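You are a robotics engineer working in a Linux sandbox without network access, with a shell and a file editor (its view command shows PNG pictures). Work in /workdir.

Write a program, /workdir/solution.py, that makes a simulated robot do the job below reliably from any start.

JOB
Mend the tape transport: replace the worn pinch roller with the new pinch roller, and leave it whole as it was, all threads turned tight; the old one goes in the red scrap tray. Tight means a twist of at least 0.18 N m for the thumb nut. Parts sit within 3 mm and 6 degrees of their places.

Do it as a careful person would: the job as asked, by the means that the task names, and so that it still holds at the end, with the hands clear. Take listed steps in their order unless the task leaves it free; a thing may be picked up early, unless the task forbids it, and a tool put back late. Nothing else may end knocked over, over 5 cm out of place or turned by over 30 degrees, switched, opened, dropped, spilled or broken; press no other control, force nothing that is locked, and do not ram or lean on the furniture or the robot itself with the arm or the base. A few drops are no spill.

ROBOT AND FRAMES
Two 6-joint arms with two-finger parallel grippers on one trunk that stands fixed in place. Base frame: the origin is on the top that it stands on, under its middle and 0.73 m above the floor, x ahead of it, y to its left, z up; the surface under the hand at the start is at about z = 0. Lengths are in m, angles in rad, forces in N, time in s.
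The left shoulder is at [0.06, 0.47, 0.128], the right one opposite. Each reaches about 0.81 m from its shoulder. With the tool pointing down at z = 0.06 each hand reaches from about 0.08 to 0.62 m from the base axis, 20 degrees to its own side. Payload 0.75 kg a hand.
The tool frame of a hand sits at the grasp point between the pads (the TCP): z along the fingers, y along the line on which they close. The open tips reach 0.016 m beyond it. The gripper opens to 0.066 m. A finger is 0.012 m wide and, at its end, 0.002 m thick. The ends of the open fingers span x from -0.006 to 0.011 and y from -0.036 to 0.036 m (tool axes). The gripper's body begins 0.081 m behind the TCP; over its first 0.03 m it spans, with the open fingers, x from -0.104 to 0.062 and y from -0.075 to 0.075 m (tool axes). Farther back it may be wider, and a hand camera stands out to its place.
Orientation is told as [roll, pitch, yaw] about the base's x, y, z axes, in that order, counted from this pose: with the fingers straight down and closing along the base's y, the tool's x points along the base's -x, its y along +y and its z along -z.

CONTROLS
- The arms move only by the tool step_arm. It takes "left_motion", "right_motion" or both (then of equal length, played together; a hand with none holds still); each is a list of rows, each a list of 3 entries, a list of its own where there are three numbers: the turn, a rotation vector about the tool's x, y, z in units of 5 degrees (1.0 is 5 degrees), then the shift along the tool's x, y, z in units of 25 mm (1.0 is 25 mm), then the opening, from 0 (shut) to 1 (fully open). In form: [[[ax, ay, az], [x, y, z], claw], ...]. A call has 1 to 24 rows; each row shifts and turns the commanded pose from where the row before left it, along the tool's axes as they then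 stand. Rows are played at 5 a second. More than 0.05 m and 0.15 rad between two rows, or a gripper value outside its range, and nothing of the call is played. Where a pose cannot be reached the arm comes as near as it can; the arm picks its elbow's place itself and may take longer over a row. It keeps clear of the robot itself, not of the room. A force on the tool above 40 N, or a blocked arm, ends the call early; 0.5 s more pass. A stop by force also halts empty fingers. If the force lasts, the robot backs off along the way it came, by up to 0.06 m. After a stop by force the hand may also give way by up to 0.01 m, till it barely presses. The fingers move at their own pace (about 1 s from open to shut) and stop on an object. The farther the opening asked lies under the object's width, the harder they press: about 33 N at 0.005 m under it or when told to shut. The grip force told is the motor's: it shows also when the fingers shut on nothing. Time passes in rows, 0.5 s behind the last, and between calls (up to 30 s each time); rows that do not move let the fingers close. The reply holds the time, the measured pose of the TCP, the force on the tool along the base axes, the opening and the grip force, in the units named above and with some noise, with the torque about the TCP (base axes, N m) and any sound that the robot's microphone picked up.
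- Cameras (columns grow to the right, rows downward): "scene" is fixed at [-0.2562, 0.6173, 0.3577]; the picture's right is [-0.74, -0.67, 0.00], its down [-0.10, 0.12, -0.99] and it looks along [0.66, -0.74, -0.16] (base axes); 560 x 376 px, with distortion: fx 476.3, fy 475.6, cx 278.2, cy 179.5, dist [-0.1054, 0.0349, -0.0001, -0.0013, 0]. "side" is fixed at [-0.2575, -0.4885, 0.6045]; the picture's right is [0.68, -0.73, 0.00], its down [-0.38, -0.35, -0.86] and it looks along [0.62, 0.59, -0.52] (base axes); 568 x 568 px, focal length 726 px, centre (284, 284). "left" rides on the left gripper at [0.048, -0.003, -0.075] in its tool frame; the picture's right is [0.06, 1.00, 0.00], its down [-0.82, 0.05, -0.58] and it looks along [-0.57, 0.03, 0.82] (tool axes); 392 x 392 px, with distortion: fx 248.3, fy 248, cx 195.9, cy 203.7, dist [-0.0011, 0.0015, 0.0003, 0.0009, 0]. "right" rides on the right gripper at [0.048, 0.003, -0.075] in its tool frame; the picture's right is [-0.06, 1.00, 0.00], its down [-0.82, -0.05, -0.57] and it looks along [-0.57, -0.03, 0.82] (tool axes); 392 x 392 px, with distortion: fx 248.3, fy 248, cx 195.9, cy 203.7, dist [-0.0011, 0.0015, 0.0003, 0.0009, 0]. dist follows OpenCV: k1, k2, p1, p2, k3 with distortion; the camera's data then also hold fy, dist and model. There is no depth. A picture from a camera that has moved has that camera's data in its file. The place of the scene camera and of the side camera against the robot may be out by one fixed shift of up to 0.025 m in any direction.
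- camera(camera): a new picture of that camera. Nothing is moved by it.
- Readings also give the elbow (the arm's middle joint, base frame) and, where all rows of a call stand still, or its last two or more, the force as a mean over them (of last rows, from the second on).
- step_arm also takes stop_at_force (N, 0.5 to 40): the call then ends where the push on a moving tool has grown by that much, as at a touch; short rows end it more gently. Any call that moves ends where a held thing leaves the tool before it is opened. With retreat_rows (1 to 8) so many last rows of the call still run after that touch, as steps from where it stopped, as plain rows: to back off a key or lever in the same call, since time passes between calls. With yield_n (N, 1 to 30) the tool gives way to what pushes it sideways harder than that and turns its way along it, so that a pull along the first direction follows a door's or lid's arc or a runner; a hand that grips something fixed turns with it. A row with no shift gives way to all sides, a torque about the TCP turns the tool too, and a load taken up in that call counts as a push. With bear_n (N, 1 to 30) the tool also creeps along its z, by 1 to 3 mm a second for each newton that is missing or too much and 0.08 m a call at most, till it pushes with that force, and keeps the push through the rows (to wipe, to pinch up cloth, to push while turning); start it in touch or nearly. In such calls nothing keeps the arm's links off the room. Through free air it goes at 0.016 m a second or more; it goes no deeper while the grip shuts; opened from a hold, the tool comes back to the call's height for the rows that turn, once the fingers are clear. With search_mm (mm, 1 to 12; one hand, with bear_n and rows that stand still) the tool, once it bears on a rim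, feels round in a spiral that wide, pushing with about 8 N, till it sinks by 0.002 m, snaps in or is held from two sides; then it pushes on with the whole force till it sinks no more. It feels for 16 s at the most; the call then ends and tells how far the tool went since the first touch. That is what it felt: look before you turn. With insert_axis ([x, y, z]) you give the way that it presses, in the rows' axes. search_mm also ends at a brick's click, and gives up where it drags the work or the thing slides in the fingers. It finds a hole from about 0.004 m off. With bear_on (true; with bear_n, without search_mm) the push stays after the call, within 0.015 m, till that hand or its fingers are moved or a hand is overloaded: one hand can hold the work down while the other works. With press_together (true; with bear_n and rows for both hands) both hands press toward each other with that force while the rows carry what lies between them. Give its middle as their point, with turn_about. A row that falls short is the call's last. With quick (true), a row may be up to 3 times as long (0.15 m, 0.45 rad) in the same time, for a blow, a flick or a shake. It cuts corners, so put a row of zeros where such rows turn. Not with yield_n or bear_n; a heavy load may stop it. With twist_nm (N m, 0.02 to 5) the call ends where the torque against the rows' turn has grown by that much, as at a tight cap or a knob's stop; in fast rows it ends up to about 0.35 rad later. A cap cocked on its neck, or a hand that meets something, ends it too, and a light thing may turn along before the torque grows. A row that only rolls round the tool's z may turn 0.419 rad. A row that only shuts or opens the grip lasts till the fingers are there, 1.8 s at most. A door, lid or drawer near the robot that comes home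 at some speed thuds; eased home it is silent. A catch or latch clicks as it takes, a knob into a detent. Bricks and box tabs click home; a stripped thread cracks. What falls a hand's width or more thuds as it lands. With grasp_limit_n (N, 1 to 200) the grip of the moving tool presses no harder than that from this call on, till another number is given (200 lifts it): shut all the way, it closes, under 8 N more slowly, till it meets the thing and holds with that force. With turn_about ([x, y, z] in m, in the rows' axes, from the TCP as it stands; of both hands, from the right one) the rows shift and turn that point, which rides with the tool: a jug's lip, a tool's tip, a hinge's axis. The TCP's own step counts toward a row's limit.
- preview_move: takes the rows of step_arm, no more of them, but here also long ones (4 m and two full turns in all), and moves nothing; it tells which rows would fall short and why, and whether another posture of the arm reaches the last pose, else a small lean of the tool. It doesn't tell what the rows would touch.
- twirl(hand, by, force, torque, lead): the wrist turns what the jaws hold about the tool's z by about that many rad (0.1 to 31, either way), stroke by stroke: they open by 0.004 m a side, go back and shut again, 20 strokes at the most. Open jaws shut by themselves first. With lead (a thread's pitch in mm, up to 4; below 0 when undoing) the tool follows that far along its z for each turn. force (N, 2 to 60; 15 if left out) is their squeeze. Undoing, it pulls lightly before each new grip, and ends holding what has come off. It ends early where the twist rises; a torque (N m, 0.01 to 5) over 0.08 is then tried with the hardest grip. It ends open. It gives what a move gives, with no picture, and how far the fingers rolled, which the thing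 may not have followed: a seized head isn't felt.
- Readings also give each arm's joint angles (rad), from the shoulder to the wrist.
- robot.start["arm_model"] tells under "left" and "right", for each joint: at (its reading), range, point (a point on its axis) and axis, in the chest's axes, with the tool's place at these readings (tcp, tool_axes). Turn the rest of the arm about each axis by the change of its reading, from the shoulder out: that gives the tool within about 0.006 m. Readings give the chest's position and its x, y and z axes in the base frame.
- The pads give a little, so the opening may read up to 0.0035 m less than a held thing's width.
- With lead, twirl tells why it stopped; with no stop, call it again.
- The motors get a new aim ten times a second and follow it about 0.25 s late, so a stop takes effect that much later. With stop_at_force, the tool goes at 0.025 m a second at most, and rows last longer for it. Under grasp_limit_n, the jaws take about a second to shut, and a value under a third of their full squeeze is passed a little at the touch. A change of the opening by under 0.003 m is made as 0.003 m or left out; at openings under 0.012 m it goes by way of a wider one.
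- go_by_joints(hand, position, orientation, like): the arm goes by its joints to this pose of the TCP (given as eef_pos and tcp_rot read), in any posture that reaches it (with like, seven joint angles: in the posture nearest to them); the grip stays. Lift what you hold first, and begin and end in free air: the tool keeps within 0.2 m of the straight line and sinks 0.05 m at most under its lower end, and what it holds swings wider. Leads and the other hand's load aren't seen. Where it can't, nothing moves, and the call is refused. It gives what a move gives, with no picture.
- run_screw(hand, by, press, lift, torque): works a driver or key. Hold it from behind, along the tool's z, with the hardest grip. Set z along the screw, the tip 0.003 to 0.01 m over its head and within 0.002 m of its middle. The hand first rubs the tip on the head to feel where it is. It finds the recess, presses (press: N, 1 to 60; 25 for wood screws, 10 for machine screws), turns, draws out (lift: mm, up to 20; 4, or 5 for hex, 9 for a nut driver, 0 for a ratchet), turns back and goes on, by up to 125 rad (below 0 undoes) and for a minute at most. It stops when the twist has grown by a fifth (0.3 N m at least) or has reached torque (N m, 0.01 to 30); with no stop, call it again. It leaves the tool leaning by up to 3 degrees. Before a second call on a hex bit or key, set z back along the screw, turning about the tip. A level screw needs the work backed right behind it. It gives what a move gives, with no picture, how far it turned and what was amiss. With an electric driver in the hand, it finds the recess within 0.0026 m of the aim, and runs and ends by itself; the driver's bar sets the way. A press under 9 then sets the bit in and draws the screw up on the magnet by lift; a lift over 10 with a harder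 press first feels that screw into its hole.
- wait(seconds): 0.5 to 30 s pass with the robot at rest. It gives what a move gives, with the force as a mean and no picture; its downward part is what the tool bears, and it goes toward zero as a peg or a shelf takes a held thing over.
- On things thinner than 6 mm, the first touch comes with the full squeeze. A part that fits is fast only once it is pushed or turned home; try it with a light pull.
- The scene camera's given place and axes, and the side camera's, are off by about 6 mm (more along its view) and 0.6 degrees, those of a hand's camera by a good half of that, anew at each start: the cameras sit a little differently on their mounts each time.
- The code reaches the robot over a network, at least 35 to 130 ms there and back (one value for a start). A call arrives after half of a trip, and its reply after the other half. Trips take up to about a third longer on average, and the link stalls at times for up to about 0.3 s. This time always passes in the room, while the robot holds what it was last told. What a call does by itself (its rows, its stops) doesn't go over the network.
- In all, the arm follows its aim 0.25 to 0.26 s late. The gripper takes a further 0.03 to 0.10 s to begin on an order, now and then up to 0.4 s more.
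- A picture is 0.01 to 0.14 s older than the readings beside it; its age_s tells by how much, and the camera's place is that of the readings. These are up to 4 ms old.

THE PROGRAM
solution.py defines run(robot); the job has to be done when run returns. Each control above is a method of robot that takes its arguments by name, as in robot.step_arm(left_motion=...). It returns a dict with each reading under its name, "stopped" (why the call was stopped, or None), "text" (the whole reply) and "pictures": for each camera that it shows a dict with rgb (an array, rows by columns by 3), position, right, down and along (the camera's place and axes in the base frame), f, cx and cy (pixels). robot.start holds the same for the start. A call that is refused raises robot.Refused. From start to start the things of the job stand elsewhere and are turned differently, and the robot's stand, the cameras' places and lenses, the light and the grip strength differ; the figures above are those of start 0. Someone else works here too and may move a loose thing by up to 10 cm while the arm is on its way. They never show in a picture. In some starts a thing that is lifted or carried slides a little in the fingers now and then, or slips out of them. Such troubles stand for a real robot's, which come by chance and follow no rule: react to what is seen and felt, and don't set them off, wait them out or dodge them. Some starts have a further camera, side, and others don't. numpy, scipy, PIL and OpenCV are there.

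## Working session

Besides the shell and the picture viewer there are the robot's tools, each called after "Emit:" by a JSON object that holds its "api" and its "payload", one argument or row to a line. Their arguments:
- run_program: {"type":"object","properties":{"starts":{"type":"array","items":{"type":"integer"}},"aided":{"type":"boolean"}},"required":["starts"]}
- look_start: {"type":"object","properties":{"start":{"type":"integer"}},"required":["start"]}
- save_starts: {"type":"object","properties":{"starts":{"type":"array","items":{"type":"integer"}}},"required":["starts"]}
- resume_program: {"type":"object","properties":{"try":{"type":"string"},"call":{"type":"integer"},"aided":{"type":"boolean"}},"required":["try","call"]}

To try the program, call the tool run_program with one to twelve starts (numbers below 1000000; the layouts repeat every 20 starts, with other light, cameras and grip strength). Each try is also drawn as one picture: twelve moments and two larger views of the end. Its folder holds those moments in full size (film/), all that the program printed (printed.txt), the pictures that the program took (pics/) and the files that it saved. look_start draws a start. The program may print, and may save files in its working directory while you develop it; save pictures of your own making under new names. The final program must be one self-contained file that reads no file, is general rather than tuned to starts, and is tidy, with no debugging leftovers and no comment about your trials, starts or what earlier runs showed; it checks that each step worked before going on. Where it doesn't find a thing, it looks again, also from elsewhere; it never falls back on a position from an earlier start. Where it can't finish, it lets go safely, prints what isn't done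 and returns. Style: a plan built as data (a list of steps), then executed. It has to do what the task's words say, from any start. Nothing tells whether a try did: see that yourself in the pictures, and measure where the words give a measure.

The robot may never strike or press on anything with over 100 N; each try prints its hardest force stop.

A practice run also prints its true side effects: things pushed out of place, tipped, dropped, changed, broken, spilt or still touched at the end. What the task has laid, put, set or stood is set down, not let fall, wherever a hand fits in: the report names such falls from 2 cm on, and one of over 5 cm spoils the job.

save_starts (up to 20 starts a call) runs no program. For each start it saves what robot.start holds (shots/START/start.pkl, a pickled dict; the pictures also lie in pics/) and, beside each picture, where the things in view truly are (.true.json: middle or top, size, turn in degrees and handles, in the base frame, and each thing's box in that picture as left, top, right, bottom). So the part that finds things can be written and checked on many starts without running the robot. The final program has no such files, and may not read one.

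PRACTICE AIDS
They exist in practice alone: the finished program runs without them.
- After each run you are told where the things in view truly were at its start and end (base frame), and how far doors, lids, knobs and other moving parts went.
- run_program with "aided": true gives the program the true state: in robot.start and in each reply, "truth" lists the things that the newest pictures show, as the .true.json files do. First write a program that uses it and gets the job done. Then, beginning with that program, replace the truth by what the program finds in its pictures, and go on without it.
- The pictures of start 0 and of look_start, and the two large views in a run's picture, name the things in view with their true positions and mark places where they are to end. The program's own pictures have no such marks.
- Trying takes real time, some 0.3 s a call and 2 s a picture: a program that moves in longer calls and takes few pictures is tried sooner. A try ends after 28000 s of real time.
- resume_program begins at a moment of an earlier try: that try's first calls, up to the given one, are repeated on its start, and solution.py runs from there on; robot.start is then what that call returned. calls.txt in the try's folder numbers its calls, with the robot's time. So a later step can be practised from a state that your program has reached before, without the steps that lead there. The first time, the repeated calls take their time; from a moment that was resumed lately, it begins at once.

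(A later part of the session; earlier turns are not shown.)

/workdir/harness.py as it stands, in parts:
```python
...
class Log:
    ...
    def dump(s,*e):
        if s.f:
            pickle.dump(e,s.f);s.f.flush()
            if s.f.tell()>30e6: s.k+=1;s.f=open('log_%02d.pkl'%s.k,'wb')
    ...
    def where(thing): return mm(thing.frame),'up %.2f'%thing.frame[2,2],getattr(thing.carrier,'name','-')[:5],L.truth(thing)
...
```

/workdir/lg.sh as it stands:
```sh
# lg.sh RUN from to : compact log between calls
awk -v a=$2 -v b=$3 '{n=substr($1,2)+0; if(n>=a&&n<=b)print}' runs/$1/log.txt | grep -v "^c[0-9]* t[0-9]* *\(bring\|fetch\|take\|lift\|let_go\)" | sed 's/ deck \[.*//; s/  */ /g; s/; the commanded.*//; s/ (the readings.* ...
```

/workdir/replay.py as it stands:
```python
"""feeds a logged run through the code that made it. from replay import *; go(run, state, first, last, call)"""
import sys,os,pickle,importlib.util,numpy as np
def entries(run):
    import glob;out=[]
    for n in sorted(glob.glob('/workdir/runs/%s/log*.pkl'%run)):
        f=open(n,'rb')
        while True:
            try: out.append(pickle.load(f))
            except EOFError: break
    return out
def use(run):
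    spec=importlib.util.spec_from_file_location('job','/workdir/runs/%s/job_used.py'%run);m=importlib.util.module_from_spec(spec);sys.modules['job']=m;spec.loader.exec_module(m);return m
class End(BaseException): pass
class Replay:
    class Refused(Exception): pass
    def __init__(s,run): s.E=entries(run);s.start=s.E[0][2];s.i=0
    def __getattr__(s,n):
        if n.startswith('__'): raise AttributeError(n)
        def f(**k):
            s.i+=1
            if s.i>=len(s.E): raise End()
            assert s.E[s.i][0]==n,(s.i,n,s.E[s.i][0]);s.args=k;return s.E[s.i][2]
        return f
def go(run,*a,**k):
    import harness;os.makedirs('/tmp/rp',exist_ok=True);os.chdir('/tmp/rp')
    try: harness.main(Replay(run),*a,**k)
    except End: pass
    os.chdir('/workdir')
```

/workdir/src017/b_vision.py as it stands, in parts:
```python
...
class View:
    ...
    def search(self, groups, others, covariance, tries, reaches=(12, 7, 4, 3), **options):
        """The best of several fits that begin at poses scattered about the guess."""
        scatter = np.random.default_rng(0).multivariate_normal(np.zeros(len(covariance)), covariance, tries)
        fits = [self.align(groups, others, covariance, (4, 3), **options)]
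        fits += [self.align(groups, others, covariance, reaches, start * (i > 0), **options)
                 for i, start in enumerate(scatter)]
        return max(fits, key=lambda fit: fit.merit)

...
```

View /workdir/runs/017_start79/film.png

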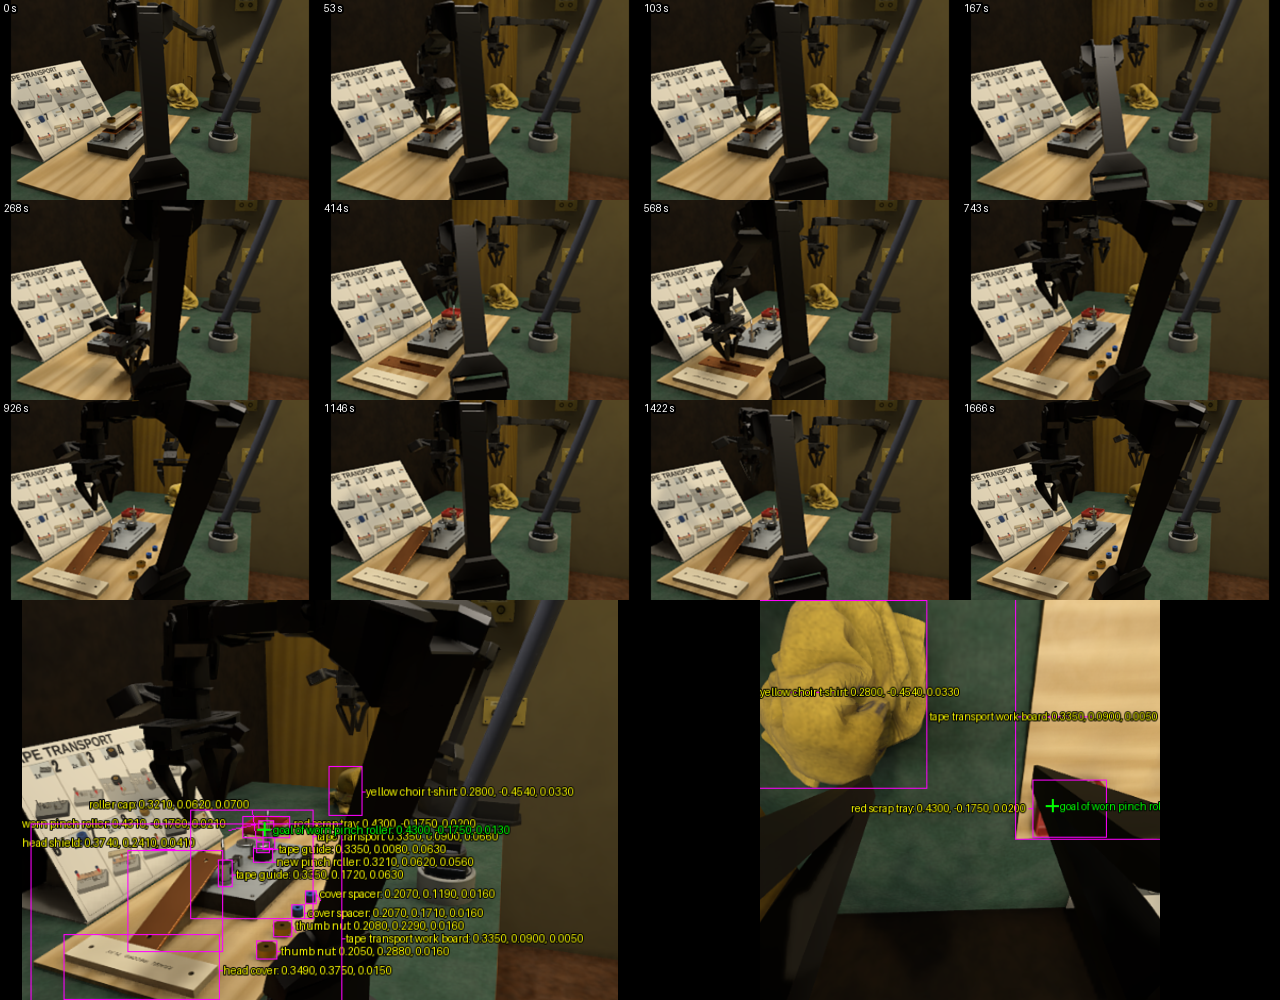

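```bash
cd /workdir; sh lg.sh 017_start65 460 482; echo; sh lg.sh 017_start73 288 308; echo; sh lg.sh 017_start73 696 712; echo;  sh lg.sh 017_start61 500 520; sh lg.sh 017_start76 134 150
```

```text
c460 look l sup 0.90 b4 d40/45 tool [ 4.5 82.4 120.5] w0.62
c460 held left spacer sup 0.93/28 local [ 3.8 0.1 19.3] tilt 0.0 at [ 0.7 82.5 101.2] 0.1 open 16.9 (335 273 foot 102 yaw -90 tilt 0)
c461 touch tool [ 4.4 82.6 105.6] F 4.3 -2.0 6.3 open 16.9
c462 look l sup 0.84 b4 d45/54 tool [ 4.1 82.4 105.4] w0.62
c462 held left spacer sup 0.85/27 local [ 3.7 0.1 19.2] tilt 0.0 at [ 0.4 82.5 86.2] 0.2 open 16.9 (335 273 foot 87 yaw -90 tilt 0)
c463 touch tool [ 3.3 82.7 104.4] F 0.4 -1.5 4.1 open 29.9
c464 inspect L left spacer 0.003
c465 look l sup 0.82 b8 d77/96 tool [ 2.3 84. 144.8] w0.62
c465 gap left spacer -0.1 sup 0.96/51 (335 273 foot 85 yaw -90 tilt 0)
c465 === STEP 20 put_on cover
c465 spot cover .
c465 look_closely L cover
c467 look l sup 1.00 b28 d0/0 tool [ 13.2 284.5 83.8] w-0.01
c467 plausible cover 1 [(0.7, 63)]
c467 refit cover sup 0.70/90 [350.4 466.4 8.9] up 1.00 board (286 459 foot 9 yaw -1 tilt 0)
c467 surround L cover
c469 look l sup 1.00 b25 d0/0 tool [ 15.6 279.2 46.5] w0.02
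c469 plausible cover 0 [(0.08, 7)]
c469 refit cover False sup 0.08/88 [350.4 466.4 8.9] up 1.00 board (280 457 foot 9 yaw -1 tilt 0)
c469 TROUBLE the cover is not where it was
c469 recover .
c470 touch tool [ 15.2 278.7 45.6] F -1.6 0.5 3.5 open 65.8
c472 look l sup 0.93 b29 d42/47 tool [ 15. 277.4 181.5] w0.02
c472 spot cover .
c472 look_closely L cover
c474 look l sup 1.00 b29 d0/0 tool [ 10.8 278.6 83.8] w0.01
c474 plausible cover 0 [(0.16, 14)]
c474 refit cover False sup 0.16/90 [350.4 466.4 8.9] up 1.00 board (280 457 foot 9 yaw -1 tilt 0)
c474 plausible cover 2 [(1.0, 62), (0.67, 31), (0.52, 59)]
c474 confirm cover .
c474 look_closely L cover 0
c476 look l sup 1.00 b35 d0/0 tool [-58.8 265. 83. ] w0.06
c476 look_closely L cover 1.9
c478 look l sup 1.00 b35 d0/0 tool [-58.3 264.1 84.4] w0.07
c478 look_closely L cover 1.9
c480 look l sup 1.00 b35 d0/0 tool [-58.6 265.2 84.4] w0.07
c480 plausible cover 3 [(1.0, 89), (0.81, 59), (0.66, 77)]
c480 plausible cover 5 [(0.87, 61), (0.82, 59), (0.68, 80)]
c480 plausible cover 6 [(0.87, 62), (0.86, 61), (0.7, 81)]
c480 agree cover [279.9 454.9 8.7] up 1.00 board (280 457 foot 9 yaw -1 tilt 0)
c480 surround L cover
c482 look l sup 1.00 b32 d0/0 tool [-54.7 264.5 47. ] w0.06
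c482 refit cover sup 0.99/87 [279.8 454.8 8.6] up 1.00 board (280 457 foot 9 yaw -1 tilt 0)

c288 touch tool [-124.6 -159. 27.7] F 1.9 3.9 4.7 open 32.6
c289 touch tool [-125.8 -159.1 27.1] F -1.6 -6.0 2.5 open 45.4
c291 look r sup 0.98 b29 d90/93 tool [-126.4 -158.8 68.8] w-1.29
c291 refit new roller sup 0.86/94 [205.2 -68.3 9.1] up 1.00 board (206 -69 foot 9 yaw 67 tilt 0)
c291 spot new roller .
c291 look_closely L new roller
c295 look l sup 0.91 b37 d221/247 tool [-127.8 -159.5 86.5] w1.34
c295 plausible new roller 1 [(0.91, 87)]
c295 refit new roller sup 0.91/96 [208.6 -72.4 8.9] up 1.00 board (212 -76 foot 9 yaw 67 tilt 0)
c295 surround L new roller
c297 look l sup 0.99 b26 d63/64 tool [-118.9 -162.2 50.4] w1.33
c297 plausible new roller 0 [(0.27, 24)]
c297 refit new roller False sup 0.27/88 [208.7 -72.4 8.9] up 1.00 board (223 -89 foot 9 yaw 68 tilt 0)
c297 TROUBLE the new roller is not where it was
c297 recover .
c298 touch tool [-119.2 -162.1 47. ] F 2.5 -9.2 3.7 open 57.6
c300 look l sup 0.97 b54 d311/322 tool [-126.1 -140.4 180.9] w1.33
c300 spot new roller .
c300 look_closely L new roller
c302 look l sup 0.98 b40 d168/172 tool [-127.4 -164.1 83.6] w2.64
c302 plausible new roller 0 [(0.21, 20)]
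c302 refit new roller False sup 0.21/94 [208.7 -72.4 9. ] up 1.00 board (223 -89 foot 9 yaw 68 tilt 0)
c302 plausible new roller 9 [(0.93, 87), (0.78, 76), (0.9, 53)]
c302 confirm new roller .
c302 look_closely R new roller 0
c306 look r sup 0.96 b40 d266/279 tool [-111.3 -176.8 88.4] w0.07
c306 look_closely R new roller 1.9
c308 look r sup 0.88 b10 d28/33 tool [-110.4 -179.5 89.1] w1.90
c308 look_closely R new roller 1.9

c696 touch tool [ -1.4 83.9 131.2] F 3.0 -4.3 -11.0 open 26.2
c696 === STEP 24 tighten left nut
c696 run_down L left nut
c698 look l sup 0.93 b23 d103/112 tool [ 1.3 80.6 134. ] w2.90
c702 touch tool [ 0.4 82.7 133.7] F 4.8 -5.0 -1.2 open 26.2 twist_nm=0.25
c702 turned out 3.388 w -2.897 tz 0.05 open 26.2
c703 twist 0.000 out 3.388 w -2.898 strain Nm -0.05 tz 0.13 net 0.07 open 26.2
c705 look l sup 0.95 b23 d104/110 tool [ -0.5 81.3 128.4] w2.89
c706 !! stopped in row 2: the force on the tool passed its limit at 40 N
c707 touch tool [ 1.7 82.2 129.8] F -0.3 1.3 0.9 open 26.2 twist_nm=0.25
c707 turned out 2.469 w -2.886 tz 0.02 open 26.2
c708 twist 0.000 out 2.467 w -2.896 strain Nm -0.04 tz 0.02 net -0.03 open 26.2
c710 look l sup 0.93 b23 d102/111 tool [ -2. 81. 133.] w2.89
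c712 touch tool [ 1.6 82.4 132.5] F 7.5 -7.6 0.2 open 26.2 twist_nm=0.25
c712 turned out 1.548 w -2.882 tz 0.02 open 26.2

c501 look l sup 0.91 b5 d5/6 tool [ 18.1 186.5 30.3] w0.58
c501 close_on L shield
c502 touch tool [ 17.9 186.7 29.7] F 4.5 -5.2 11.3 open 7.5
c503 !! stopped in row 8: the held thing left the tool
c503 write_off shield
c503 TROUBLE the shield slipped out of the fingers
c503 recover .
c504 touch tool [ 17.1 187.3 53.4] F 0.5 -1.8 2.4 open 12.0
c506 look l sup 0.87 b16 d191/222 tool [ 16.7 188.6 178.2] w0.58
c506 spot shield
c506 look_closely L shield
c508 look l sup 0.89 b17 d17/21 tool [ 14.3 186.7 80.7] w0.59
c508 plausible shield 2 [(0.99, 108), (0.71, 64), (0.62, 91)]
c508 confirm shield
c508 look_closely L shield 0
c510 look l sup 0.89 b17 d17/21 tool [ 14.1 188.5 79.6] w0.58
c510 look_closely L shield 1.9
c513 look l sup 0.87 b16 d32/39 tool [ 12.3 186.9 81.3] w-2.57
c513 look_closely L shield 1.9
c516 look l sup 0.92 b16 d18/21 tool [ 13.7 187.6 79.1] w0.57
c516 plausible shield 4 [(0.99, 108), (0.73, 64), (0.63, 77)]
c516 plausible shield 5 [(1.0, 109), (0.7, 85), (0.7, 72)]
c516 plausible shield 5 [(0.66, 81), (0.72, 63), (0.63, 92)]
c516 agree shield [349.5 278. 8.5] up 1.00 board (350 278 foot 9 yaw -1 tilt 0)
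c516 spot shield .
c516 look_closely L shield
c518 look l sup 0.95 b17 d19/21 tool [ 13.2 189.2 79.2] w0.59
c518 refit shield sup 0.97/109 [348.7 276.4 8.5] up 1.00 board (350 278 foot 9 yaw -1 tilt 0)
c518 surround L shield
c520 look l sup 1.00 b5 d10/10 tool [ 16.7 187.3 50.1] w0.57
c520 refit shield sup 0.94/70 [348.6 276.8 8.6] up 1.00 board (350 278 foot 9 yaw -1 tilt 0)
c134 touch tool [ -0.8 -80. 145.3] F -12.5 18.2 -7.0 open 26.3 force=2.5
c135 touch tool [ -0.7 -80. 145.4] F -11.7 17.6 -6.2 open 26.3
c137 look l sup 0.91 b29 d211/236 tool [ -0.9 -77.7 152.9] w2.89
c137 held right nut sup 0.98/45 local [ 2.3 0.1 19.4] tilt 0.8 at [ -0.5 -79.6 133.5] 0.4 open 26.3 (333 11 foot 133 yaw 32 tilt 0)
c137 === STEP 6 lay_aside right nut
c137 park L right nut
c137 set_down L right nut .
c138 !! stopped in row 10: the held thing left the tool
c138 write_off right nut
c138 TROUBLE the right nut slipped out of the fingers
c138 recover .
c139 touch tool [-34. -39.4 175.3] F 0.9 -1.6 1.2 open 31.6
c141 look l sup 0.94 b32 d194/208 tool [-34.3 -38.3 184.9] w2.64
c141 spot right nut
c141 look_closely L right nut
c143 look l sup 0.88 b23 d205/236 tool [-32.7 -43.2 124.3] w1.07
c143 plausible right nut 0 [(0.74, 14), (0.63, 12), (0.4, 19)]
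c145 look l sup 0.97 b57 d412/429 tool [-46.5 -72. 170.8] w2.32
c145 plausible right nut 7 [(0.93, 91), (0.93, 91), (0.91, 89)]
c145 confirm right nut
c145 look_closely L right nut 0
c147 look l sup 0.94 b59 d130/142 tool [-142.2 -42. 96. ] w2.60
c147 look_closely L right nut 1.9
c150 look l sup 1.00 b17 d0/0 tool [-140.6 -39.2 91.5] w-1.85
c150 look_closely L right nut 1.9
```

```bash
cd /workdir; grep -h "heard" runs/01[3-7]*/log.txt | grep -o "heard: [a-z ,]*" | sed 's/ stopped.*//' | sort | uniq -c
cat > an_tight.py <<'E'
import sys,re,glob,numpy as np
for f in sorted(glob.glob('runs/%s*/log.txt'%sys.argv[1])):
    L=open(f).read().split('\n');cur=None;out=[]
    for l in L:
        if 'firm_up' in l: cur=[];out.append(cur)
        m=re.search(r'twist ([\d.]+) out ([-\d.]+) w ([-\d.]+).*net ([-\d.]+)',l)
        if m and cur is not None: cur.append((float(m[2]),float(m[4])))
        if 'run_down' in l or 'STEP' in l: cur=None
    for c in out: print(f.split('/')[1][4:],'out %.3f>%.3f'%(c[0][0],c[-1][0]),'rad %.2f'%((c[0][0]-c[-1][0])*6.283),' '.join('%d'%round(x[1]*100) for x in c))
E
python3 an_tight.py 017
```

```text
     43 heard: pop
     38 heard: snap
     19 heard: thud
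start61 out 0.106>0.105 rad 0.01 29 28 27
start61 out 0.066>0.040 rad 0.16 18 19 19 21 22 24 26 33
start62 out 0.105>0.038 rad 0.42 20 18 24 20 21 23 15 11 14 6 7 4 3 16 18 25 26 30
start62 out 0.022>0.021 rad 0.01 28 33 24
start62 out 0.107>0.102 rad 0.03 24 31 28
start63 out 0.047>0.011 rad 0.23 8 24 16 9 15 18 19 20 26 28 23
start63 out 0.082>0.025 rad 0.36 9 11 12 4 9 15 15 12 11 9 19 22 22 22 25 31
start64 out 0.142>0.112 rad 0.19 16 17 19 22 17 18 27 22 22 28
start64 out 0.175>0.114 rad 0.38 0 3 5 10 13 13 17 13 13 12 16 18 18 23 26 25 27
start65 out 0.348>0.280 rad 0.43 -5 -4 -3 -1 -3 -5 -1 -4 2 -4 -1 -1 0 -2 -5 -2 -3 -3
start65 out -0.478>-0.481 rad 0.02 27 41 41
start65 out 0.108>0.095 rad 0.08 8 29 23 17 27 35
start67 out -0.109>-0.177 rad 0.43 5 6 4 6 9 -1 -1 4 4 6 1 4 5 1 3 1 -3 5
start67 out -0.195>-0.231 rad 0.23 15 9 6 2 -1 0 4 14 15 31 29 31
start67 out 0.086>0.075 rad 0.07 26 17 29 25 33
start71 out -0.008>-0.018 rad 0.06 24 21 29 27 28
start71 out 0.124>0.107 rad 0.11 19 22 24 27 28 29
start73 out 0.107>0.090 rad 0.11 14 24 22 23 29 30
start73 out 0.123>0.106 rad 0.11 18 26 28 20 20 21 21
start76 out 0.102>0.079 rad 0.14 15 19 24 20 22 22 27
start76 out 0.105>0.090 rad 0.09 18 25 28 26 27 29
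start77 out 0.044>0.016 rad 0.18 16 16 16 18 19 18 26 27 25
start77 out -0.166>-0.233 rad 0.42 16 12 13 9 16 15 20 13 23 17 9 13 20 11 16 22 13 25
start77 out -0.248>-0.252 rad 0.03 19 35 35
start78 out 0.293>0.227 rad 0.41 -3 0 -3 -2 -3 1 1 -1 -1 1 -3 -2 -1 1 0 1 1 0
start78 out 0.076>0.065 rad 0.07 22 23 29 16 29 25
start78 out 0.122>0.117 rad 0.03 25 28 29
```

```bash
cd /workdir; export OMP_NUM_THREADS=1
cat > an_tight2.py <<'E'
import sys,re,numpy as np
from replay import entries
run=sys.argv[1];E=entries(run);L=open('runs/%s/log.txt'%run).read().split('\n')
cs=[int(l.split()[0][1:]) for l in L if 'firm_up' in l];k=int(sys.argv[2]);c0=cs[k]
for c in range(c0-int(sys.argv[3]),c0+int(sys.argv[4])):
    n,a,r=E[c];T=r.get('truth')
    nuts=[(t['centre'][1],t['yaw']) for t in T or [] if t['name']=='thumb nut'];d=[(t['centre'][:2],t['yaw']) for t in T or [] if t['name']=='tape transport']
    if n=='camera': print(c,'cam',nuts,d)
    else: print(c,len(a['left_motion']),'roll %.1f'%np.degrees(r['left_joint angles'][6]),'tz',r['left_torque'][2],'w',r['left_gripper_width'],'g',r['left_grip_force'],'z',r['left_eef_pos'][2],nuts)
E
python3 an_tight2.py 017_start62 0 14 42
```

```text
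Traceback (most recent call last):
  File "/workdir/an_tight2.py", line 9, in <module>
    else: print(c,len(a['left_motion']),'roll %.1f'%np.degrees(r['left_joint angles'][6]),'tz',r['left_torque'][2],'w',r['left_gripper_width'],'g',r['left_grip_force'],'z',r['left_eef_pos'][2],nuts)
                      ~^^^^^^^^^^^^^^^
KeyError: 'left_motion'
```

```bash
cd /workdir; export OMP_NUM_THREADS=1
python3 - <<'E'
s=open('an_tight2.py').read()
s=s.replace("    else: print(c,len(a['left_motion']),'roll %.1f'%np.degrees(r['left_joint angles'][6]),'tz',r['left_torque'][2],'w',r['left_gripper_width'],'g',r['left_grip_force'],'z',r['left_eef_pos'][2],nuts)",
"    else: h='left' if 'left_motion' in a else 'right';print(c,len(a[h+'_motion']),'roll %.1f'%np.degrees(r[h+'_joint angles'][6]),'tz',r[h+'_torque'][2],'w',r[h+'_gripper_width'],'g',r[h+'_grip_force'],'z',r[h+'_eef_pos'][2],nuts)")
open('an_tight2.py','w').write(s)
E
python3 an_tight2.py 017_start62 0 14 42
```

```text
686 2 roll -62.2 tz 0.07 w 0.027 g 32.8 z 0.1299 [(0.219, -72.0), (-0.043, -127.0)]
687 2 roll -55.0 tz 0.03 w 0.027 g 32.8 z 0.1299 [(0.219, -72.0), (-0.043, -134.0)]
688 2 roll -48.4 tz 0.08 w 0.027 g 32.7 z 0.1299 [(0.219, -72.0), (-0.043, -141.0)]
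689 2 roll -41.3 tz 0.05 w 0.027 g 32.8 z 0.1299 [(0.219, -72.0), (-0.043, -148.0)]
690 2 roll -34.9 tz 0.08 w 0.027 g 32.4 z 0.1299 [(0.219, -72.0), (-0.043, -154.0)]
691 2 roll -27.9 tz 0.04 w 0.027 g 32.6 z 0.13 [(0.219, -72.0), (-0.043, -161.0)]
692 2 roll -20.9 tz 0.03 w 0.027 g 32.6 z 0.1299 [(0.219, -72.0), (-0.043, -168.0)]
693 2 roll -14.1 tz 0.13 w 0.027 g 32.0 z 0.13 [(0.219, -72.0), (-0.043, -175.0)]
694 2 roll -7.0 tz 0.08 w 0.027 g 33.2 z 0.1299 [(0.219, -72.0), (-0.043, 178.0)]
695 2 roll -0.5 tz 0.1 w 0.027 g 32.2 z 0.1299 [(0.219, -72.0), (-0.043, 171.0)]
696 2 roll 6.3 tz 0.16 w 0.027 g 32.5 z 0.1299 [(0.219, -72.0), (-0.043, 165.0)]
697 2 roll 12.8 tz 0.24 w 0.027 g 32.6 z 0.1299 [(0.219, -72.0), (-0.043, 158.0)]
698 2 roll 13.0 tz 0.15 w 0.027 g 32.8 z 0.1299 [(0.219, -72.0), (-0.043, 158.0)]
699 2 roll 19.3 tz 0.31 w 0.027 g 32.5 z 0.1299 [(0.219, -72.0), (-0.043, 152.0)]
700 2 roll 19.5 tz 0.25 w 0.027 g 31.6 z 0.1299 [(0.219, -72.0), (-0.043, 152.0)]
701 5 roll 19.7 tz 0.07 w 0.0369 g 0.0 z 0.129 [(0.219, -72.0), (-0.043, 152.0)]
702 cam [(0.219, -72.0), (-0.043, 152.0)] [([0.335, 0.039], -90.0)]
703 1 roll 19.8 tz 0.03 w 0.0369 g 0.1 z 0.1288 [(0.219, -72.0), (-0.043, 152.0)]
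704 3 roll 19.8 tz 0.03 w 0.027 g 32.8 z 0.1288 [(0.219, -72.0), (-0.043, 152.0)]
705 2 roll 19.9 tz 0.26 w 0.027 g 32.3 z 0.1287 [(0.219, -72.0), (-0.043, 151.0)]
706 2 roll 21.4 tz 0.24 w 0.027 g 32.5 z 0.1287 [(0.219, -72.0), (-0.043, 151.0)]
707 2 roll 22.4 tz 0.3 w 0.027 g 32.6 z 0.1287 [(0.219, -72.0), (-0.043, 151.0)]
708 2 roll 24.0 tz 0.26 w 0.027 g 32.2 z 0.1286 [(0.219, -72.0), (-0.043, 150.0)]
709 2 roll 25.6 tz 0.27 w 0.027 g 33.1 z 0.1287 [(0.219, -72.0), (-0.043, 150.0)]
710 2 roll 27.0 tz 0.29 w 0.027 g 31.9 z 0.1288 [(0.219, -72.0), (-0.043, 150.0)]
711 2 roll 28.9 tz 0.21 w 0.027 g 32.3 z 0.1288 [(0.219, -72.0), (-0.043, 150.0)]
712 2 roll 30.4 tz 0.17 w 0.027 g 32.3 z 0.1286 [(0.219, -72.0), (-0.043, 150.0)]
713 2 roll 31.6 tz 0.2 w 0.0266 g 32.3 z 0.1286 [(0.219, -72.0), (-0.043, 150.0)]
714 2 roll 33.2 tz 0.12 w 0.0266 g 31.8 z 0.1289 [(0.219, -72.0), (-0.043, 150.0)]
715 2 roll 35.1 tz 0.13 w 0.0266 g 31.7 z 0.1288 [(0.219, -72.0), (-0.043, 150.0)]
716 2 roll 36.5 tz 0.1 w 0.0262 g 31.2 z 0.1289 [(0.219, -72.0), (-0.043, 150.0)]
717 2 roll 38.0 tz 0.09 w 0.0262 g 30.3 z 0.1287 [(0.219, -72.0), (-0.043, 150.0)]
718 2 roll 39.0 tz 0.22 w 0.0262 g 30.5 z 0.1287 [(0.219, -72.0), (-0.043, 149.0)]
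719 2 roll 40.2 tz 0.24 w 0.0262 g 30.2 z 0.1287 [(0.219, -72.0), (-0.043, 149.0)]
720 2 roll 41.4 tz 0.31 w 0.0262 g 30.0 z 0.1287 [(0.219, -72.0), (-0.043, 149.0)]
721 2 roll 42.5 tz 0.32 w 0.0262 g 30.2 z 0.1287 [(0.219, -72.0), (-0.043, 149.0)]
722 2 roll 44.0 tz 0.36 w 0.0262 g 30.3 z 0.1286 [(0.219, -72.0), (-0.043, 148.0)]
723 13 roll -165.6 tz 0.02 w 0.0372 g 0.0 z 0.1308 [(0.219, -72.0), (-0.043, 148.0)]
724 cam [(0.219, -72.0), (-0.043, 148.0)] [([0.335, 0.039], -90.0)]
725 2 roll -166.6 tz 0.0 w 0.0372 g 0.0 z 0.1294 [(0.219, -72.0), (-0.043, 148.0)]
726 1 roll -166.4 tz 0.0 w 0.0372 g 0.2 z 0.1296 [(0.219, -72.0), (-0.043, 148.0)]
727 1 roll -166.3 tz 0.04 w 0.0372 g 0.0 z 0.1297 [(0.219, -72.0), (-0.043, 148.0)]
728 1 roll -166.3 tz 0.01 w 0.0372 g 0.0 z 0.1296 [(0.219, -72.0), (-0.043, 148.0)]
729 cam [(0.219, -72.0), (-0.043, 148.0)] [([0.335, 0.039], -90.0)]
730 3 roll -166.3 tz -0.01 w 0.0262 g 32.3 z 0.1296 [(0.219, -72.0), (-0.043, 148.0)]
731 2 roll -166.3 tz -0.01 w 0.0262 g 33.0 z 0.1296 [(0.219, -72.0), (-0.042, 148.0)]
732 2 roll -161.2 tz 0.43 w 0.0262 g 32.5 z 0.1295 [(0.219, -72.0), (-0.042, 144.0)]
733 2 roll -160.8 tz 0.34 w 0.0262 g 32.1 z 0.1295 [(0.219, -72.0), (-0.042, 144.0)]
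734 5 roll -160.9 tz 0.02 w 0.0372 g 0.1 z 0.1294 [(0.219, -72.0), (-0.043, 144.0)]
735 cam [(0.219, -72.0), (-0.043, 144.0)] [([0.335, 0.04], -90.0)]
736 1 roll -160.8 tz 0.05 w 0.0372 g 0.3 z 0.1302 [(0.219, -72.0), (-0.043, 144.0)]
737 3 roll -160.7 tz 0.02 w 0.0262 g 32.5 z 0.1298 [(0.219, -72.0), (-0.043, 144.0)]
738 2 roll -160.5 tz 0.34 w 0.0262 g 31.4 z 0.1298 [(0.219, -72.0), (-0.043, 144.0)]
739 2 roll -160.2 tz 0.39 w 0.0262 g 32.3 z 0.1298 [(0.219, -72.0), (-0.043, 143.0)]
740 2 roll -159.9 tz 0.3 w 0.0262 g 32.3 z 0.1298 [(0.219, -72.0), (-0.043, 143.0)]
741 3 roll -159.8 tz 0.02 w 0.0403 g 0.1 z 0.1299 [(0.219, -72.0), (-0.043, 143.0)]
```

```bash
cd /workdir; export OMP_NUM_THREADS=1
cat > an_tight3.py <<'E'
import sys,re,glob,pickle,numpy as np
from replay import entries
out={}
for f in sorted(glob.glob('runs/%s*/log.txt'%sys.argv[1])):
    run=f.split('/')[1];L=open(f).read().split('\n')
    st=[(int(l.split()[0][1:]),l) for l in L if '=== STEP' in l]
    if not any('clear_hands' in l for _,l in st): continue
    E=entries(run)
    for (a,l),(b,_) in zip(st,st[1:]):
        if 'tighten' not in l: continue
        Y=[t for t in E[0][2]['truth'] if t['name']=='tape transport'][0]['centre'][1]+(.082 if 'left' in l else -.082);S=[]
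        for c in range(a,b):
            n,k,r=E[c]
            if n!='step_arm': continue
            h='left' if 'left_motion' in k else 'right'
            t=[t for t in r['truth'] if t['name']=='thumb nut' and abs(t['centre'][1]-Y)<.01 and t['centre'][2]>.1]
            if t: S.append((c,len(k[h+'_motion']),t[0]['yaw'],r[h+'_torque'][2],r[h+'_gripper_width'],r[h+'_grip_force'],r[h+'_joint angles'][6],np.degrees(np.radians(5*sum(x[0][2] for x in k[h+'_motion'])))))
        out[run[4:],l.split()[-2]]=np.array(S)
pickle.dump(out,open('data/tight_%s.pkl'%sys.argv[1],'wb'))
E
python3 an_tight3.py 017 & python3 an_tight3.py 015; wait
cat > /tmp/d.py <<'E'
import pickle,numpy as np
D={**pickle.load(open('/workdir/data/tight_017.pkl','rb')),**pickle.load(open('/workdir/data/tight_015.pkl','rb'))}
for key,S in D.items():
    fin=S[-1,2];left=(S[:,2]-fin+30)%360-30
    big=np.where(S[:,1]>12)[0]
    i0=max(i for i in range(len(S)) if left[i]>120)+1
    T=S[i0:];l=left[i0:];tw=(T[:,1]==2)&(T[:,5]>10)&(T[:,7]>.1)
    moved=np.r_[False,np.diff(l)<-.5]&tw
    idle=T[moved&(l>50),3].mean()
    print(key,'grip %.0f'%T[tw,5].mean(),'idle %.2f'%idle,' '.join('%d:%d'%(a,round(100*(b-idle))) for a,b in zip(l[moved&(l<45)],T[moved&(l<45),3])))
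E
python3 /tmp/d.py
```

```text
('start61', 'right') grip 32 idle 0.06 38:1 31:0 25:4 18:10 12:18 6:26 1:25 0:26
('start61', 'left') grip 32 idle 0.07 40:2 33:-1 26:2 20:8 13:8 8:14 7:16 6:16 5:18 4:20 3:22 2:24 1:30
('start62', 'right') grip 32 idle 0.06 42:7 35:2 28:4 22:10 15:18 9:25 8:20 7:20 6:16 5:30 1:37 0:33
('start62', 'left') grip 32 idle 0.04 41:1 34:0 27:3 20:6 14:14 7:18 2:23 1:32 0:29
('start63', 'right') grip 32 idle 0.07 44:8 37:-2 31:5 24:8 17:9 12:16 11:8 10:24 9:16 7:9 5:18 4:19 3:20 2:26 1:28 0:23
('start63', 'left') grip 32 idle 0.09 39:3 32:0 25:-3 18:8 17:5 16:7 15:8 14:0 12:5 11:11 10:11 9:8 8:7 6:5 5:15 4:18 3:18 2:18 1:21 0:27
('start64', 'right') grip 32 idle 0.06 38:1 31:4 24:2 18:8 11:15 10:17 9:18 7:20 6:23 5:18 4:19 2:28 1:29
('start64', 'left') grip 32 idle 0.09 41:0 34:1 27:4 20:9 19:-3 18:0 16:2 14:10 13:10 12:14 10:10 9:10 7:9 5:15 4:15 2:23 1:22 0:24
('start65', 'right') grip 32 idle 0.19 40:8 33:8 26:3 19:5 13:9 6:10 0:14
('start65', 'left') grip 32 idle 0.10 42:-1 35:2 29:1 22:-4 15:3 9:7 4:22 3:23 2:17 1:21 0:29
('start67', 'right') grip 32 idle 0.09 39:1 32:10 26:17 25:5 23:6 22:4 20:6 19:9 18:-1 16:-1 15:4 13:4 12:6 11:1 9:4 8:5 6:1 5:3 4:1 2:-3 1:5 0:29
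('start67', 'left') grip 32 idle 0.07 43:2 36:1 29:6 22:-2 16:5 10:14 4:17 3:17 1:29 0:33
('start71', 'right') grip 31 idle 0.07 43:4 36:1 29:0 23:8 16:11 9:17 3:23 2:21 0:29
('start71', 'left') grip 31 idle 0.11 44:-3 37:-1 30:0 24:-6 17:7 11:13 6:14 5:13 4:16 3:18 2:21 0:22
('start73', 'right') grip 32 idle 0.07 44:0 37:1 30:1 24:3 17:8 10:12 5:21 4:23 2:21 1:22 0:28
('start73', 'left') grip 32 idle 0.08 39:1 32:3 26:4 19:4 12:8 6:15 5:15 4:25 3:17 2:18 0:18
('start76', 'right') grip 32 idle 0.05 41:5 35:2 28:3 21:8 14:7 8:15 6:20 4:25 3:21 2:23 1:23 0:28
('start76', 'left') grip 32 idle 0.08 44:-3 37:-6 30:2 23:7 17:6 10:12 4:17 3:21 2:24 1:23 0:25
('start77', 'right') grip 32 idle 0.05 39:5 32:5 25:8 18:10 11:19 10:17 9:17 8:17 6:19 5:20 3:19 2:27 1:28 0:26
('start77', 'left') grip 32 idle 0.05 42:5 35:-3 28:2 22:14 19:11 18:12 17:8 15:15 14:14 13:19 12:12 11:22 10:19 9:10 8:21 6:12 5:24 1:26 0:34
('start78', 'right') grip 32 idle 0.08 44:-7 37:0 31:1 24:1 17:4 10:13 4:19 2:22 0:28
('start78', 'left') grip 32 idle 0.06 39:-2 33:0 26:-1 19:3 13:9 7:12 2:27 0:28
('start26', 'right') grip 32 idle 0.08 42:4 35:0 28:3 21:6 15:6 8:2 1:10 0:33
('start26', 'left') grip 32 idle 0.06 39:1 32:1 25:7 19:7 12:10 7:8 2:23 1:22 0:28
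('start28', 'right') grip 32 idle 0.06 39:1 32:10 25:5 19:11 12:12 6:22 4:25 3:23 1:30 0:28
('start28', 'left') grip 32 idle 0.07 42:-5 35:2 28:-1 22:1 15:10 9:15 4:24 3:20 2:25 1:23 0:24
('start29', 'right') grip 32 idle 0.07 43:1 36:2 29:5 22:3 15:12 9:10 2:22 1:27 0:27
('start29', 'left') grip 32 idle 0.06 38:3 31:2 24:4 18:10 11:11 10:14 9:10 8:12 7:12 6:11 5:18 4:24 3:19 2:24 1:28 0:26
('start33', 'right') grip 32 idle 0.06 40:5 33:2 26:6 19:5 13:16 6:17 4:18 3:25 2:22 0:29
('start33', 'left') grip 32 idle 0.05 40:1 33:3 26:4 19:-1 13:11 6:18 5:19 3:24 2:24 1:25 0:29
('start36', 'right') grip 32 idle 0.06 40:2 33:2 26:0 20:11 13:15 7:21 6:16 5:21 4:22 3:24 2:25 1:26 0:29
('start36', 'left') grip 32 idle 0.07 44:-7 38:0 31:1 24:-2 17:0 11:8 5:21 3:17 2:21 1:27 0:26
```

```bash
cd /workdir; cat > /tmp/d.py <<'E'
import pickle,numpy as np
D={**pickle.load(open('/workdir/data/tight_017.pkl','rb')),**pickle.load(open('/workdir/data/tight_015.pkl','rb'))}
for key,n in ((('start67','right'),62),(('start65','right'),24),(('start26','right'),22)):
    S=D[key][-n:];print(key);print(' | '.join('%d r%d y%d w%.0f t%d o%.1f'%(s[0],s[1],s[2],np.degrees(s[6]),round(s[3]*100),s[4]*1e3) for s in S))
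E
python3 /tmp/d.py
```

```text
('start67', 'right')
785 r2 y7 w-8 t6 o26.0 | 786 r2 y0 w-14 t10 o26.0 | 787 r2 y-7 w-21 t2 o26.0 | 788 r2 y-13 w-28 t10 o26.0 | 789 r2 y-20 w-35 t6 o26.0 | 790 r2 y-27 w-42 t11 o26.0 | 791 r2 y-34 w-49 t9 o26.0 | 792 r2 y-41 w-56 t9 o26.0 | 793 r2 y-48 w-63 t8 o26.0 | 794 r2 y-54 w-69 t13 o26.0 | 795 r2 y-61 w-76 t8 o26.0 | 796 r2 y-68 w-83 t10 o26.0 | 797 r2 y-75 w-90 t19 o26.0 | 798 r2 y-81 w-96 t26 o26.0 | 799 r2 y-81 w-96 t23 o26.0 | 800 r5 y-81 w-97 t6 o37.2 | 802 r1 y-81 w-97 t1 o37.2 | 803 r3 y-81 w-97 t2 o26.2 | 804 r2 y-82 w-98 t14 o26.2 | 805 r2 y-84 w-99 t15 o26.2 | 806 r2 y-85 w-101 t13 o26.2 | 807 r2 y-87 w-102 t15 o26.2 | 808 r2 y-88 w-104 t18 o26.2 | 809 r2 y-89 w-105 t8 o26.2 | 810 r2 y-91 w-107 t8 o26.2 | 811 r2 y-92 w-108 t13 o26.2 | 812 r2 y-94 w-109 t13 o26.2 | 813 r2 y-95 w-111 t15 o26.2 | 814 r2 y-96 w-112 t10 o26.2 | 815 r2 y-98 w-114 t13 o26.2 | 816 r2 y-99 w-115 t14 o26.2 | 817 r2 y-101 w-116 t10 o26.2 | 818 r2 y-102 w-118 t12 o26.2 | 819 r2 y-103 w-119 t10 o26.2 | 820 r2 y-105 w-120 t6 o26.2 | 821 r2 y-106 w-122 t14 o26.2 | 822 r17 y-106 w165 t1 o37.2 | 824 r1 y-106 w166 t3 o37.2 | 825 r1 y-106 w166 t1 o37.2 | 826 r3 y-106 w166 t9 o26.8 | 827 r2 y-106 w166 t6 o26.8 | 828 r2 y-106 w160 t25 o26.8 | 829 r2 y-106 w160 t26 o26.8 | 830 r5 y-106 w160 t4 o36.8 | 832 r2 y-106 w160 t-4 o36.8 | 833 r1 y-106 w160 t1 o36.8 | 834 r1 y-106 w160 t5 o36.8 | 835 r3 y-106 w160 t7 o26.8 | 836 r2 y-106 w159 t24 o26.8 | 837 r2 y-106 w158 t18 o26.8 | 838 r2 y-106 w156 t15 o26.8 | 839 r2 y-106 w155 t11 o26.6 | 840 r2 y-106 w153 t8 o26.4 | 841 r2 y-106 w152 t9 o26.4 | 842 r2 y-106 w151 t13 o26.4 | 843 r2 y-106 w149 t23 o26.4 | 844 r2 y-106 w148 t24 o26.2 | 845 r2 y-106 w147 t40 o26.2 | 846 r2 y-107 w147 t38 o26.2 | 847 r2 y-107 w146 t40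 o26.2 | 848 r3 y-107 w146 t7 o40.2 | 849 r5 y-107 w146 t-2 o40.2
('start65', 'right')
680 r2 y76 w-66 t27 o26.0 | 681 r2 y75 w-67 t17 o26.0 | 682 r2 y69 w-73 t27 o26.0 | 683 r2 y68 w-74 t13 o26.0 | 684 r2 y62 w-80 t22 o26.0 | 685 r2 y62 w-81 t17 o26.0 | 686 r2 y55 w-87 t24 o26.0 | 687 r2 y55 w-87 t16 o26.0 | 688 r2 y49 w-94 t28 o26.0 | 689 r2 y48 w-94 t16 o26.0 | 690 r2 y42 w-101 t29 o26.3 | 691 r2 y42 w-101 t18 o26.3 | 692 r2 y36 w-107 t33 o26.3 | 693 r2 y35 w-107 t32 o26.3 | 694 r5 y35 w-108 t-6 o37.2 | 696 r2 y35 w-107 t-6 o37.2 | 697 r1 y35 w-108 t3 o37.2 | 698 r1 y36 w-108 t-6 o37.2 | 699 r3 y36 w-107 t0 o26.3 | 700 r2 y36 w-107 t34 o26.3 | 701 r2 y36 w-108 t48 o26.3 | 702 r2 y36 w-109 t48 o26.5 | 703 r3 y36 w-109 t-1 o40.3 | 704 r5 y36 w-109 t-7 o40.3
('start26', 'right')
927 r2 y-60 w133 t12 o26.2 | 928 r2 y-67 w126 t10 o26.2 | 929 r2 y-74 w119 t14 o26.2 | 930 r2 y-81 w112 t12 o26.2 | 931 r2 y-88 w105 t8 o26.2 | 932 r2 y-95 w98 t11 o26.2 | 933 r2 y-102 w92 t14 o26.2 | 934 r2 y-108 w85 t14 o26.2 | 935 r2 y-115 w78 t10 o26.2 | 936 r2 y-122 w71 t18 o26.2 | 937 r2 y-122 w71 t17 o26.2 | 938 r5 y-122 w71 t-3 o37.2 | 940 r1 y-122 w70 t1 o37.2 | 941 r1 y-122 w71 t-2 o37.2 | 942 r1 y-122 w71 t3 o37.2 | 943 r1 y-122 w70 t0 o37.2 | 944 r3 y-122 w70 t4 o26.2 | 945 r2 y-123 w70 t41 o26.2 | 946 r2 y-123 w70 t49 o26.4 | 947 r2 y-123 w69 t53 o26.4 | 948 r3 y-123 w69 t0 o40.4 | 949 r5 y-123 w69 t-1 o40.4
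```

```bash
cd /workdir; export OMP_NUM_THREADS=1
cat > an_tight4.py <<'E'
import sys,re,glob,pickle,numpy as np
from replay import entries
out={}
for f in sorted(glob.glob('runs/%s*/log.txt'%sys.argv[1])):
    run=f.split('/')[1];L=open(f).read().split('\n')
    st=[(int(l.split()[0][1:]),l) for l in L if '=== STEP' in l]
    if not any('clear_hands' in l for _,l in st): continue
    E=entries(run)
    for i,(a,l) in enumerate(st):
        if 'start_nut' in l: b=st[i+2][0]
        elif 'unscrew' in l: b=st[i+1][0]
        else: continue
        Y=[t for t in E[0][2]['truth'] if t['name']=='tape transport'][0]['centre'][1]+(.082 if 'left' in l else -.082);S=[]
        for c in range(a,b):
            n,k,r=E[c]
            if n!='step_arm': continue
            h='left' if 'left_motion' in k else 'right'
            t=[t for t in r['truth'] if t['name']=='thumb nut' and abs(t['centre'][1]-Y)<.01 and t['centre'][2]>.1 and abs(t['centre'][0]-.335)<.01]
            cv=[t for t in r['truth'] if t['name']=='head cover']
            if t: S.append((c,len(k[h+'_motion']),t[0]['yaw'],r[h+'_torque'][2],r[h+'_gripper_width'],r[h+'_grip_force'],r[h+'_joint angles'][6],5*sum(x[0][2] for x in k[h+'_motion']),t[0]['foot_top_z'][0],t[0]['foot_top_z'][1],t[0]['centre'][2],t[0]['tilt'],r[h+'_eef_pos'][2],*(cv[0]['foot_top_z'] if cv else (0,0))))
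        out[run[4:],l.split()[-3],l.split()[-2]]=np.array(S)
pickle.dump(out,open('data/nut_%s.pkl'%sys.argv[1],'wb'))
E
python3 an_tight4.py 017 & python3 an_tight4.py 015; wait
cat > /tmp/d.py <<'E'
import pickle,numpy as np
D={**pickle.load(open('/workdir/data/nut_017.pkl','rb')),**pickle.load(open('/workdir/data/nut_015.pkl','rb'))}
for key,S in D.items():
    if key[1]!='start_nut': continue
    i0=np.argmax(S[:,8]<.1185);T=S[i0:];cum=0;txt=[]
    for p,q in zip(T,T[1:]):
        d=p[2]-q[2]
        if q[7]>60: d=(d-q[7]+200)%360-200+q[7];txt.append('%d/%d(z%d)'%(d,q[7],round(q[8]*1e3)-100))
        else: d=(d+180)%360-180
        cum+=d
    print(key[0][5:],key[2][0],'y0 %d end %d turns %.3f'%(T[0,2],T[-1,2],cum/360),' '.join(txt))
E
python3 /tmp/d.py
```

```text
61 r y0 -76 end -92 turns 6.044 331/331(z16) 332/332(z15) 332/332(z14) 335/332(z13) 332/332(z12) 331/332(z11) 94/95(z11)
61 l y0 -89 end -104 turns 6.042 327/332(z16) 325/332(z15) 330/332(z14) 328/332(z13) 330/331(z12) 329/332(z11) 96/96(z11)
62 r y0 165 end 143 turns 6.061 330/331(z16) 330/331(z15) 331/332(z14) 331/332(z13) 331/332(z12) 331/332(z11) 96/97(z11)
62 l y0 -73 end -86 turns 6.036 333/332(z16) 331/331(z15) 331/333(z14) 331/332(z13) 329/331(z12) 329/332(z11) 95/97(z11)
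63 r y0 -60 end -93 turns 6.092 328/331(z16) 328/332(z15) 331/332(z14) 328/331(z14) 330/332(z12) 331/332(z11) 96/97(z11)
63 l y0 -105 end -135 turns 6.083 330/331(z16) 329/331(z15) 330/332(z14) 329/332(z13) 329/331(z12) 329/332(z11) 95/98(z11)
64 r y0 -165 end 178 turns 6.047 331/331(z16) 332/332(z15) 333/332(z14) 332/331(z13) 332/331(z12) 332/332(z11) 99/99(z11)
64 l y0 -91 end -104 turns 6.036 332/332(z16) 332/332(z15) 333/332(z14) 333/331(z13) 332/332(z12) 331/331(z11) 97/97(z11)
65 r y0 -103 end 36 turns 6.614 330/331(z16) 333/331(z15) 333/332(z14) 331/331(z13) 331/331(z12) 329/331(z11) 98/99(z11)
65 l y0 -89 end -104 turns 6.042 335/332(z16) 332/331(z15) 331/332(z14) 330/332(z13) 330/332(z12) 331/332(z11) 94/95(z11)
67 r y0 -75 end -107 turns 6.089 332/331(z16) 331/331(z15) 336/332(z14) 327/331(z13) 328/332(z12) 330/332(z12) 95/97(z11)
67 l y0 -75 end -91 turns 6.044 331/332(z16) 330/332(z15) 331/332(z14) 330/331(z13) 331/332(z12) 329/332(z11) 95/97(z11)
71 r y0 -102 end -132 turns 6.083 332/332(z16) 331/332(z15) 331/331(z14) 332/331(z13) 332/331(z12) 334/332(z11) 96/97(z11)
71 l y0 -86 end -101 turns 6.042 333/332(z16) 333/331(z15) 331/331(z14) 331/331(z13) 330/331(z12) 331/333(z11) 96/98(z11)
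73 r y0 -90 end -102 turns 6.033 330/331(z16) 331/331(z15) 331/332(z14) 330/331(z13) 330/331(z12) 329/332(z11) 97/97(z11)
73 l y0 -74 end -86 turns 6.033 332/331(z16) 331/331(z15) 332/332(z14) 330/331(z13) 331/331(z12) 330/332(z11) 98/98(z11)
76 r y0 -16 end -45 turns 6.081 332/332(z16) 331/332(z15) 333/332(z14) 333/331(z13) 333/331(z12) 330/331(z11) 98/98(z11)
76 l y0 -77 end -89 turns 6.033 331/331(z16) 331/331(z15) 330/332(z14) 330/332(z13) 329/331(z12) 331/333(z11) 96/97(z11)
77 r y0 -30 end -57 turns 6.075 327/331(z16) 328/331(z15) 330/332(z14) 328/332(z13) 330/332(z12) 333/330(z11) 99/99(z11)
77 l y0 -104 end -134 turns 6.083 330/332(z16) 327/332(z15) 331/332(z14) 334/332(z14) 331/331(z13) 331/332(z12) 94/96(z11)
78 r y0 165 end 152 turns 6.036 328/332(z16) 327/331(z15) 331/332(z14) 328/332(z13) 330/331(z12) 329/332(z11) 94/98(z11)
78 l y0 -72 end -85 turns 6.036 334/331(z16) 333/332(z15) 332/332(z14) 331/331(z13) 331/332(z12) 330/331(z11) 99/101(z11)
26 r y0 -61 end -123 turns 6.172 331/332(z16) 330/331(z15) 330/332(z15) 330/331(z13) 329/331(z12) 329/331(z11) 98/100(z11)
26 l y0 -88 end -101 turns 6.036 328/331(z16) 326/332(z15) 330/332(z14) 330/331(z13) 329/331(z12) 330/332(z11) 97/99(z11)
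28 r y0 -43 end -74 turns 6.086 331/332(z16) 330/332(z15) 332/332(z14) 332/331(z13) 332/331(z12) 334/332(z11) 97/98(z11)
28 l y0 -76 end -91 turns 6.042 330/331(z16) 329/331(z15) 331/332(z14) 329/331(z13) 332/333(z12) 330/331(z11) 97/98(z11)
29 r y0 -106 end -121 turns 6.042 331/332(z16) 329/331(z15) 331/332(z14) 332/332(z13) 334/331(z12) 331/331(z11) 99/99(z11)
29 l y0 -150 end -177 turns 6.075 330/332(z16) 328/331(z15) 328/332(z14) 329/331(z13) 326/331(z12) 330/331(z11) 96/98(z11)
33 r y0 -61 end -75 turns 6.039 331/332(z16) 330/331(z15) 330/331(z14) 328/331(z13) 330/331(z12) 332/331(z11) 97/98(z11)
33 l y0 -89 end -101 turns 6.033 327/332(z16) 326/331(z15) 330/332(z14) 329/332(z13) 329/331(z12) 330/332(z11) 96/98(z11)
36 r y0 -149 end -164 turns 6.042 331/332(z16) 331/331(z15) 332/332(z14) 330/332(z13) 329/331(z12) 330/331(z11) 97/99(z11)
36 l y0 -75 end -88 turns 6.036 332/332(z16) 331/332(z15) 331/332(z14) 329/332(z13) 330/332(z12) 330/331(z11) 95/97(z11)
```

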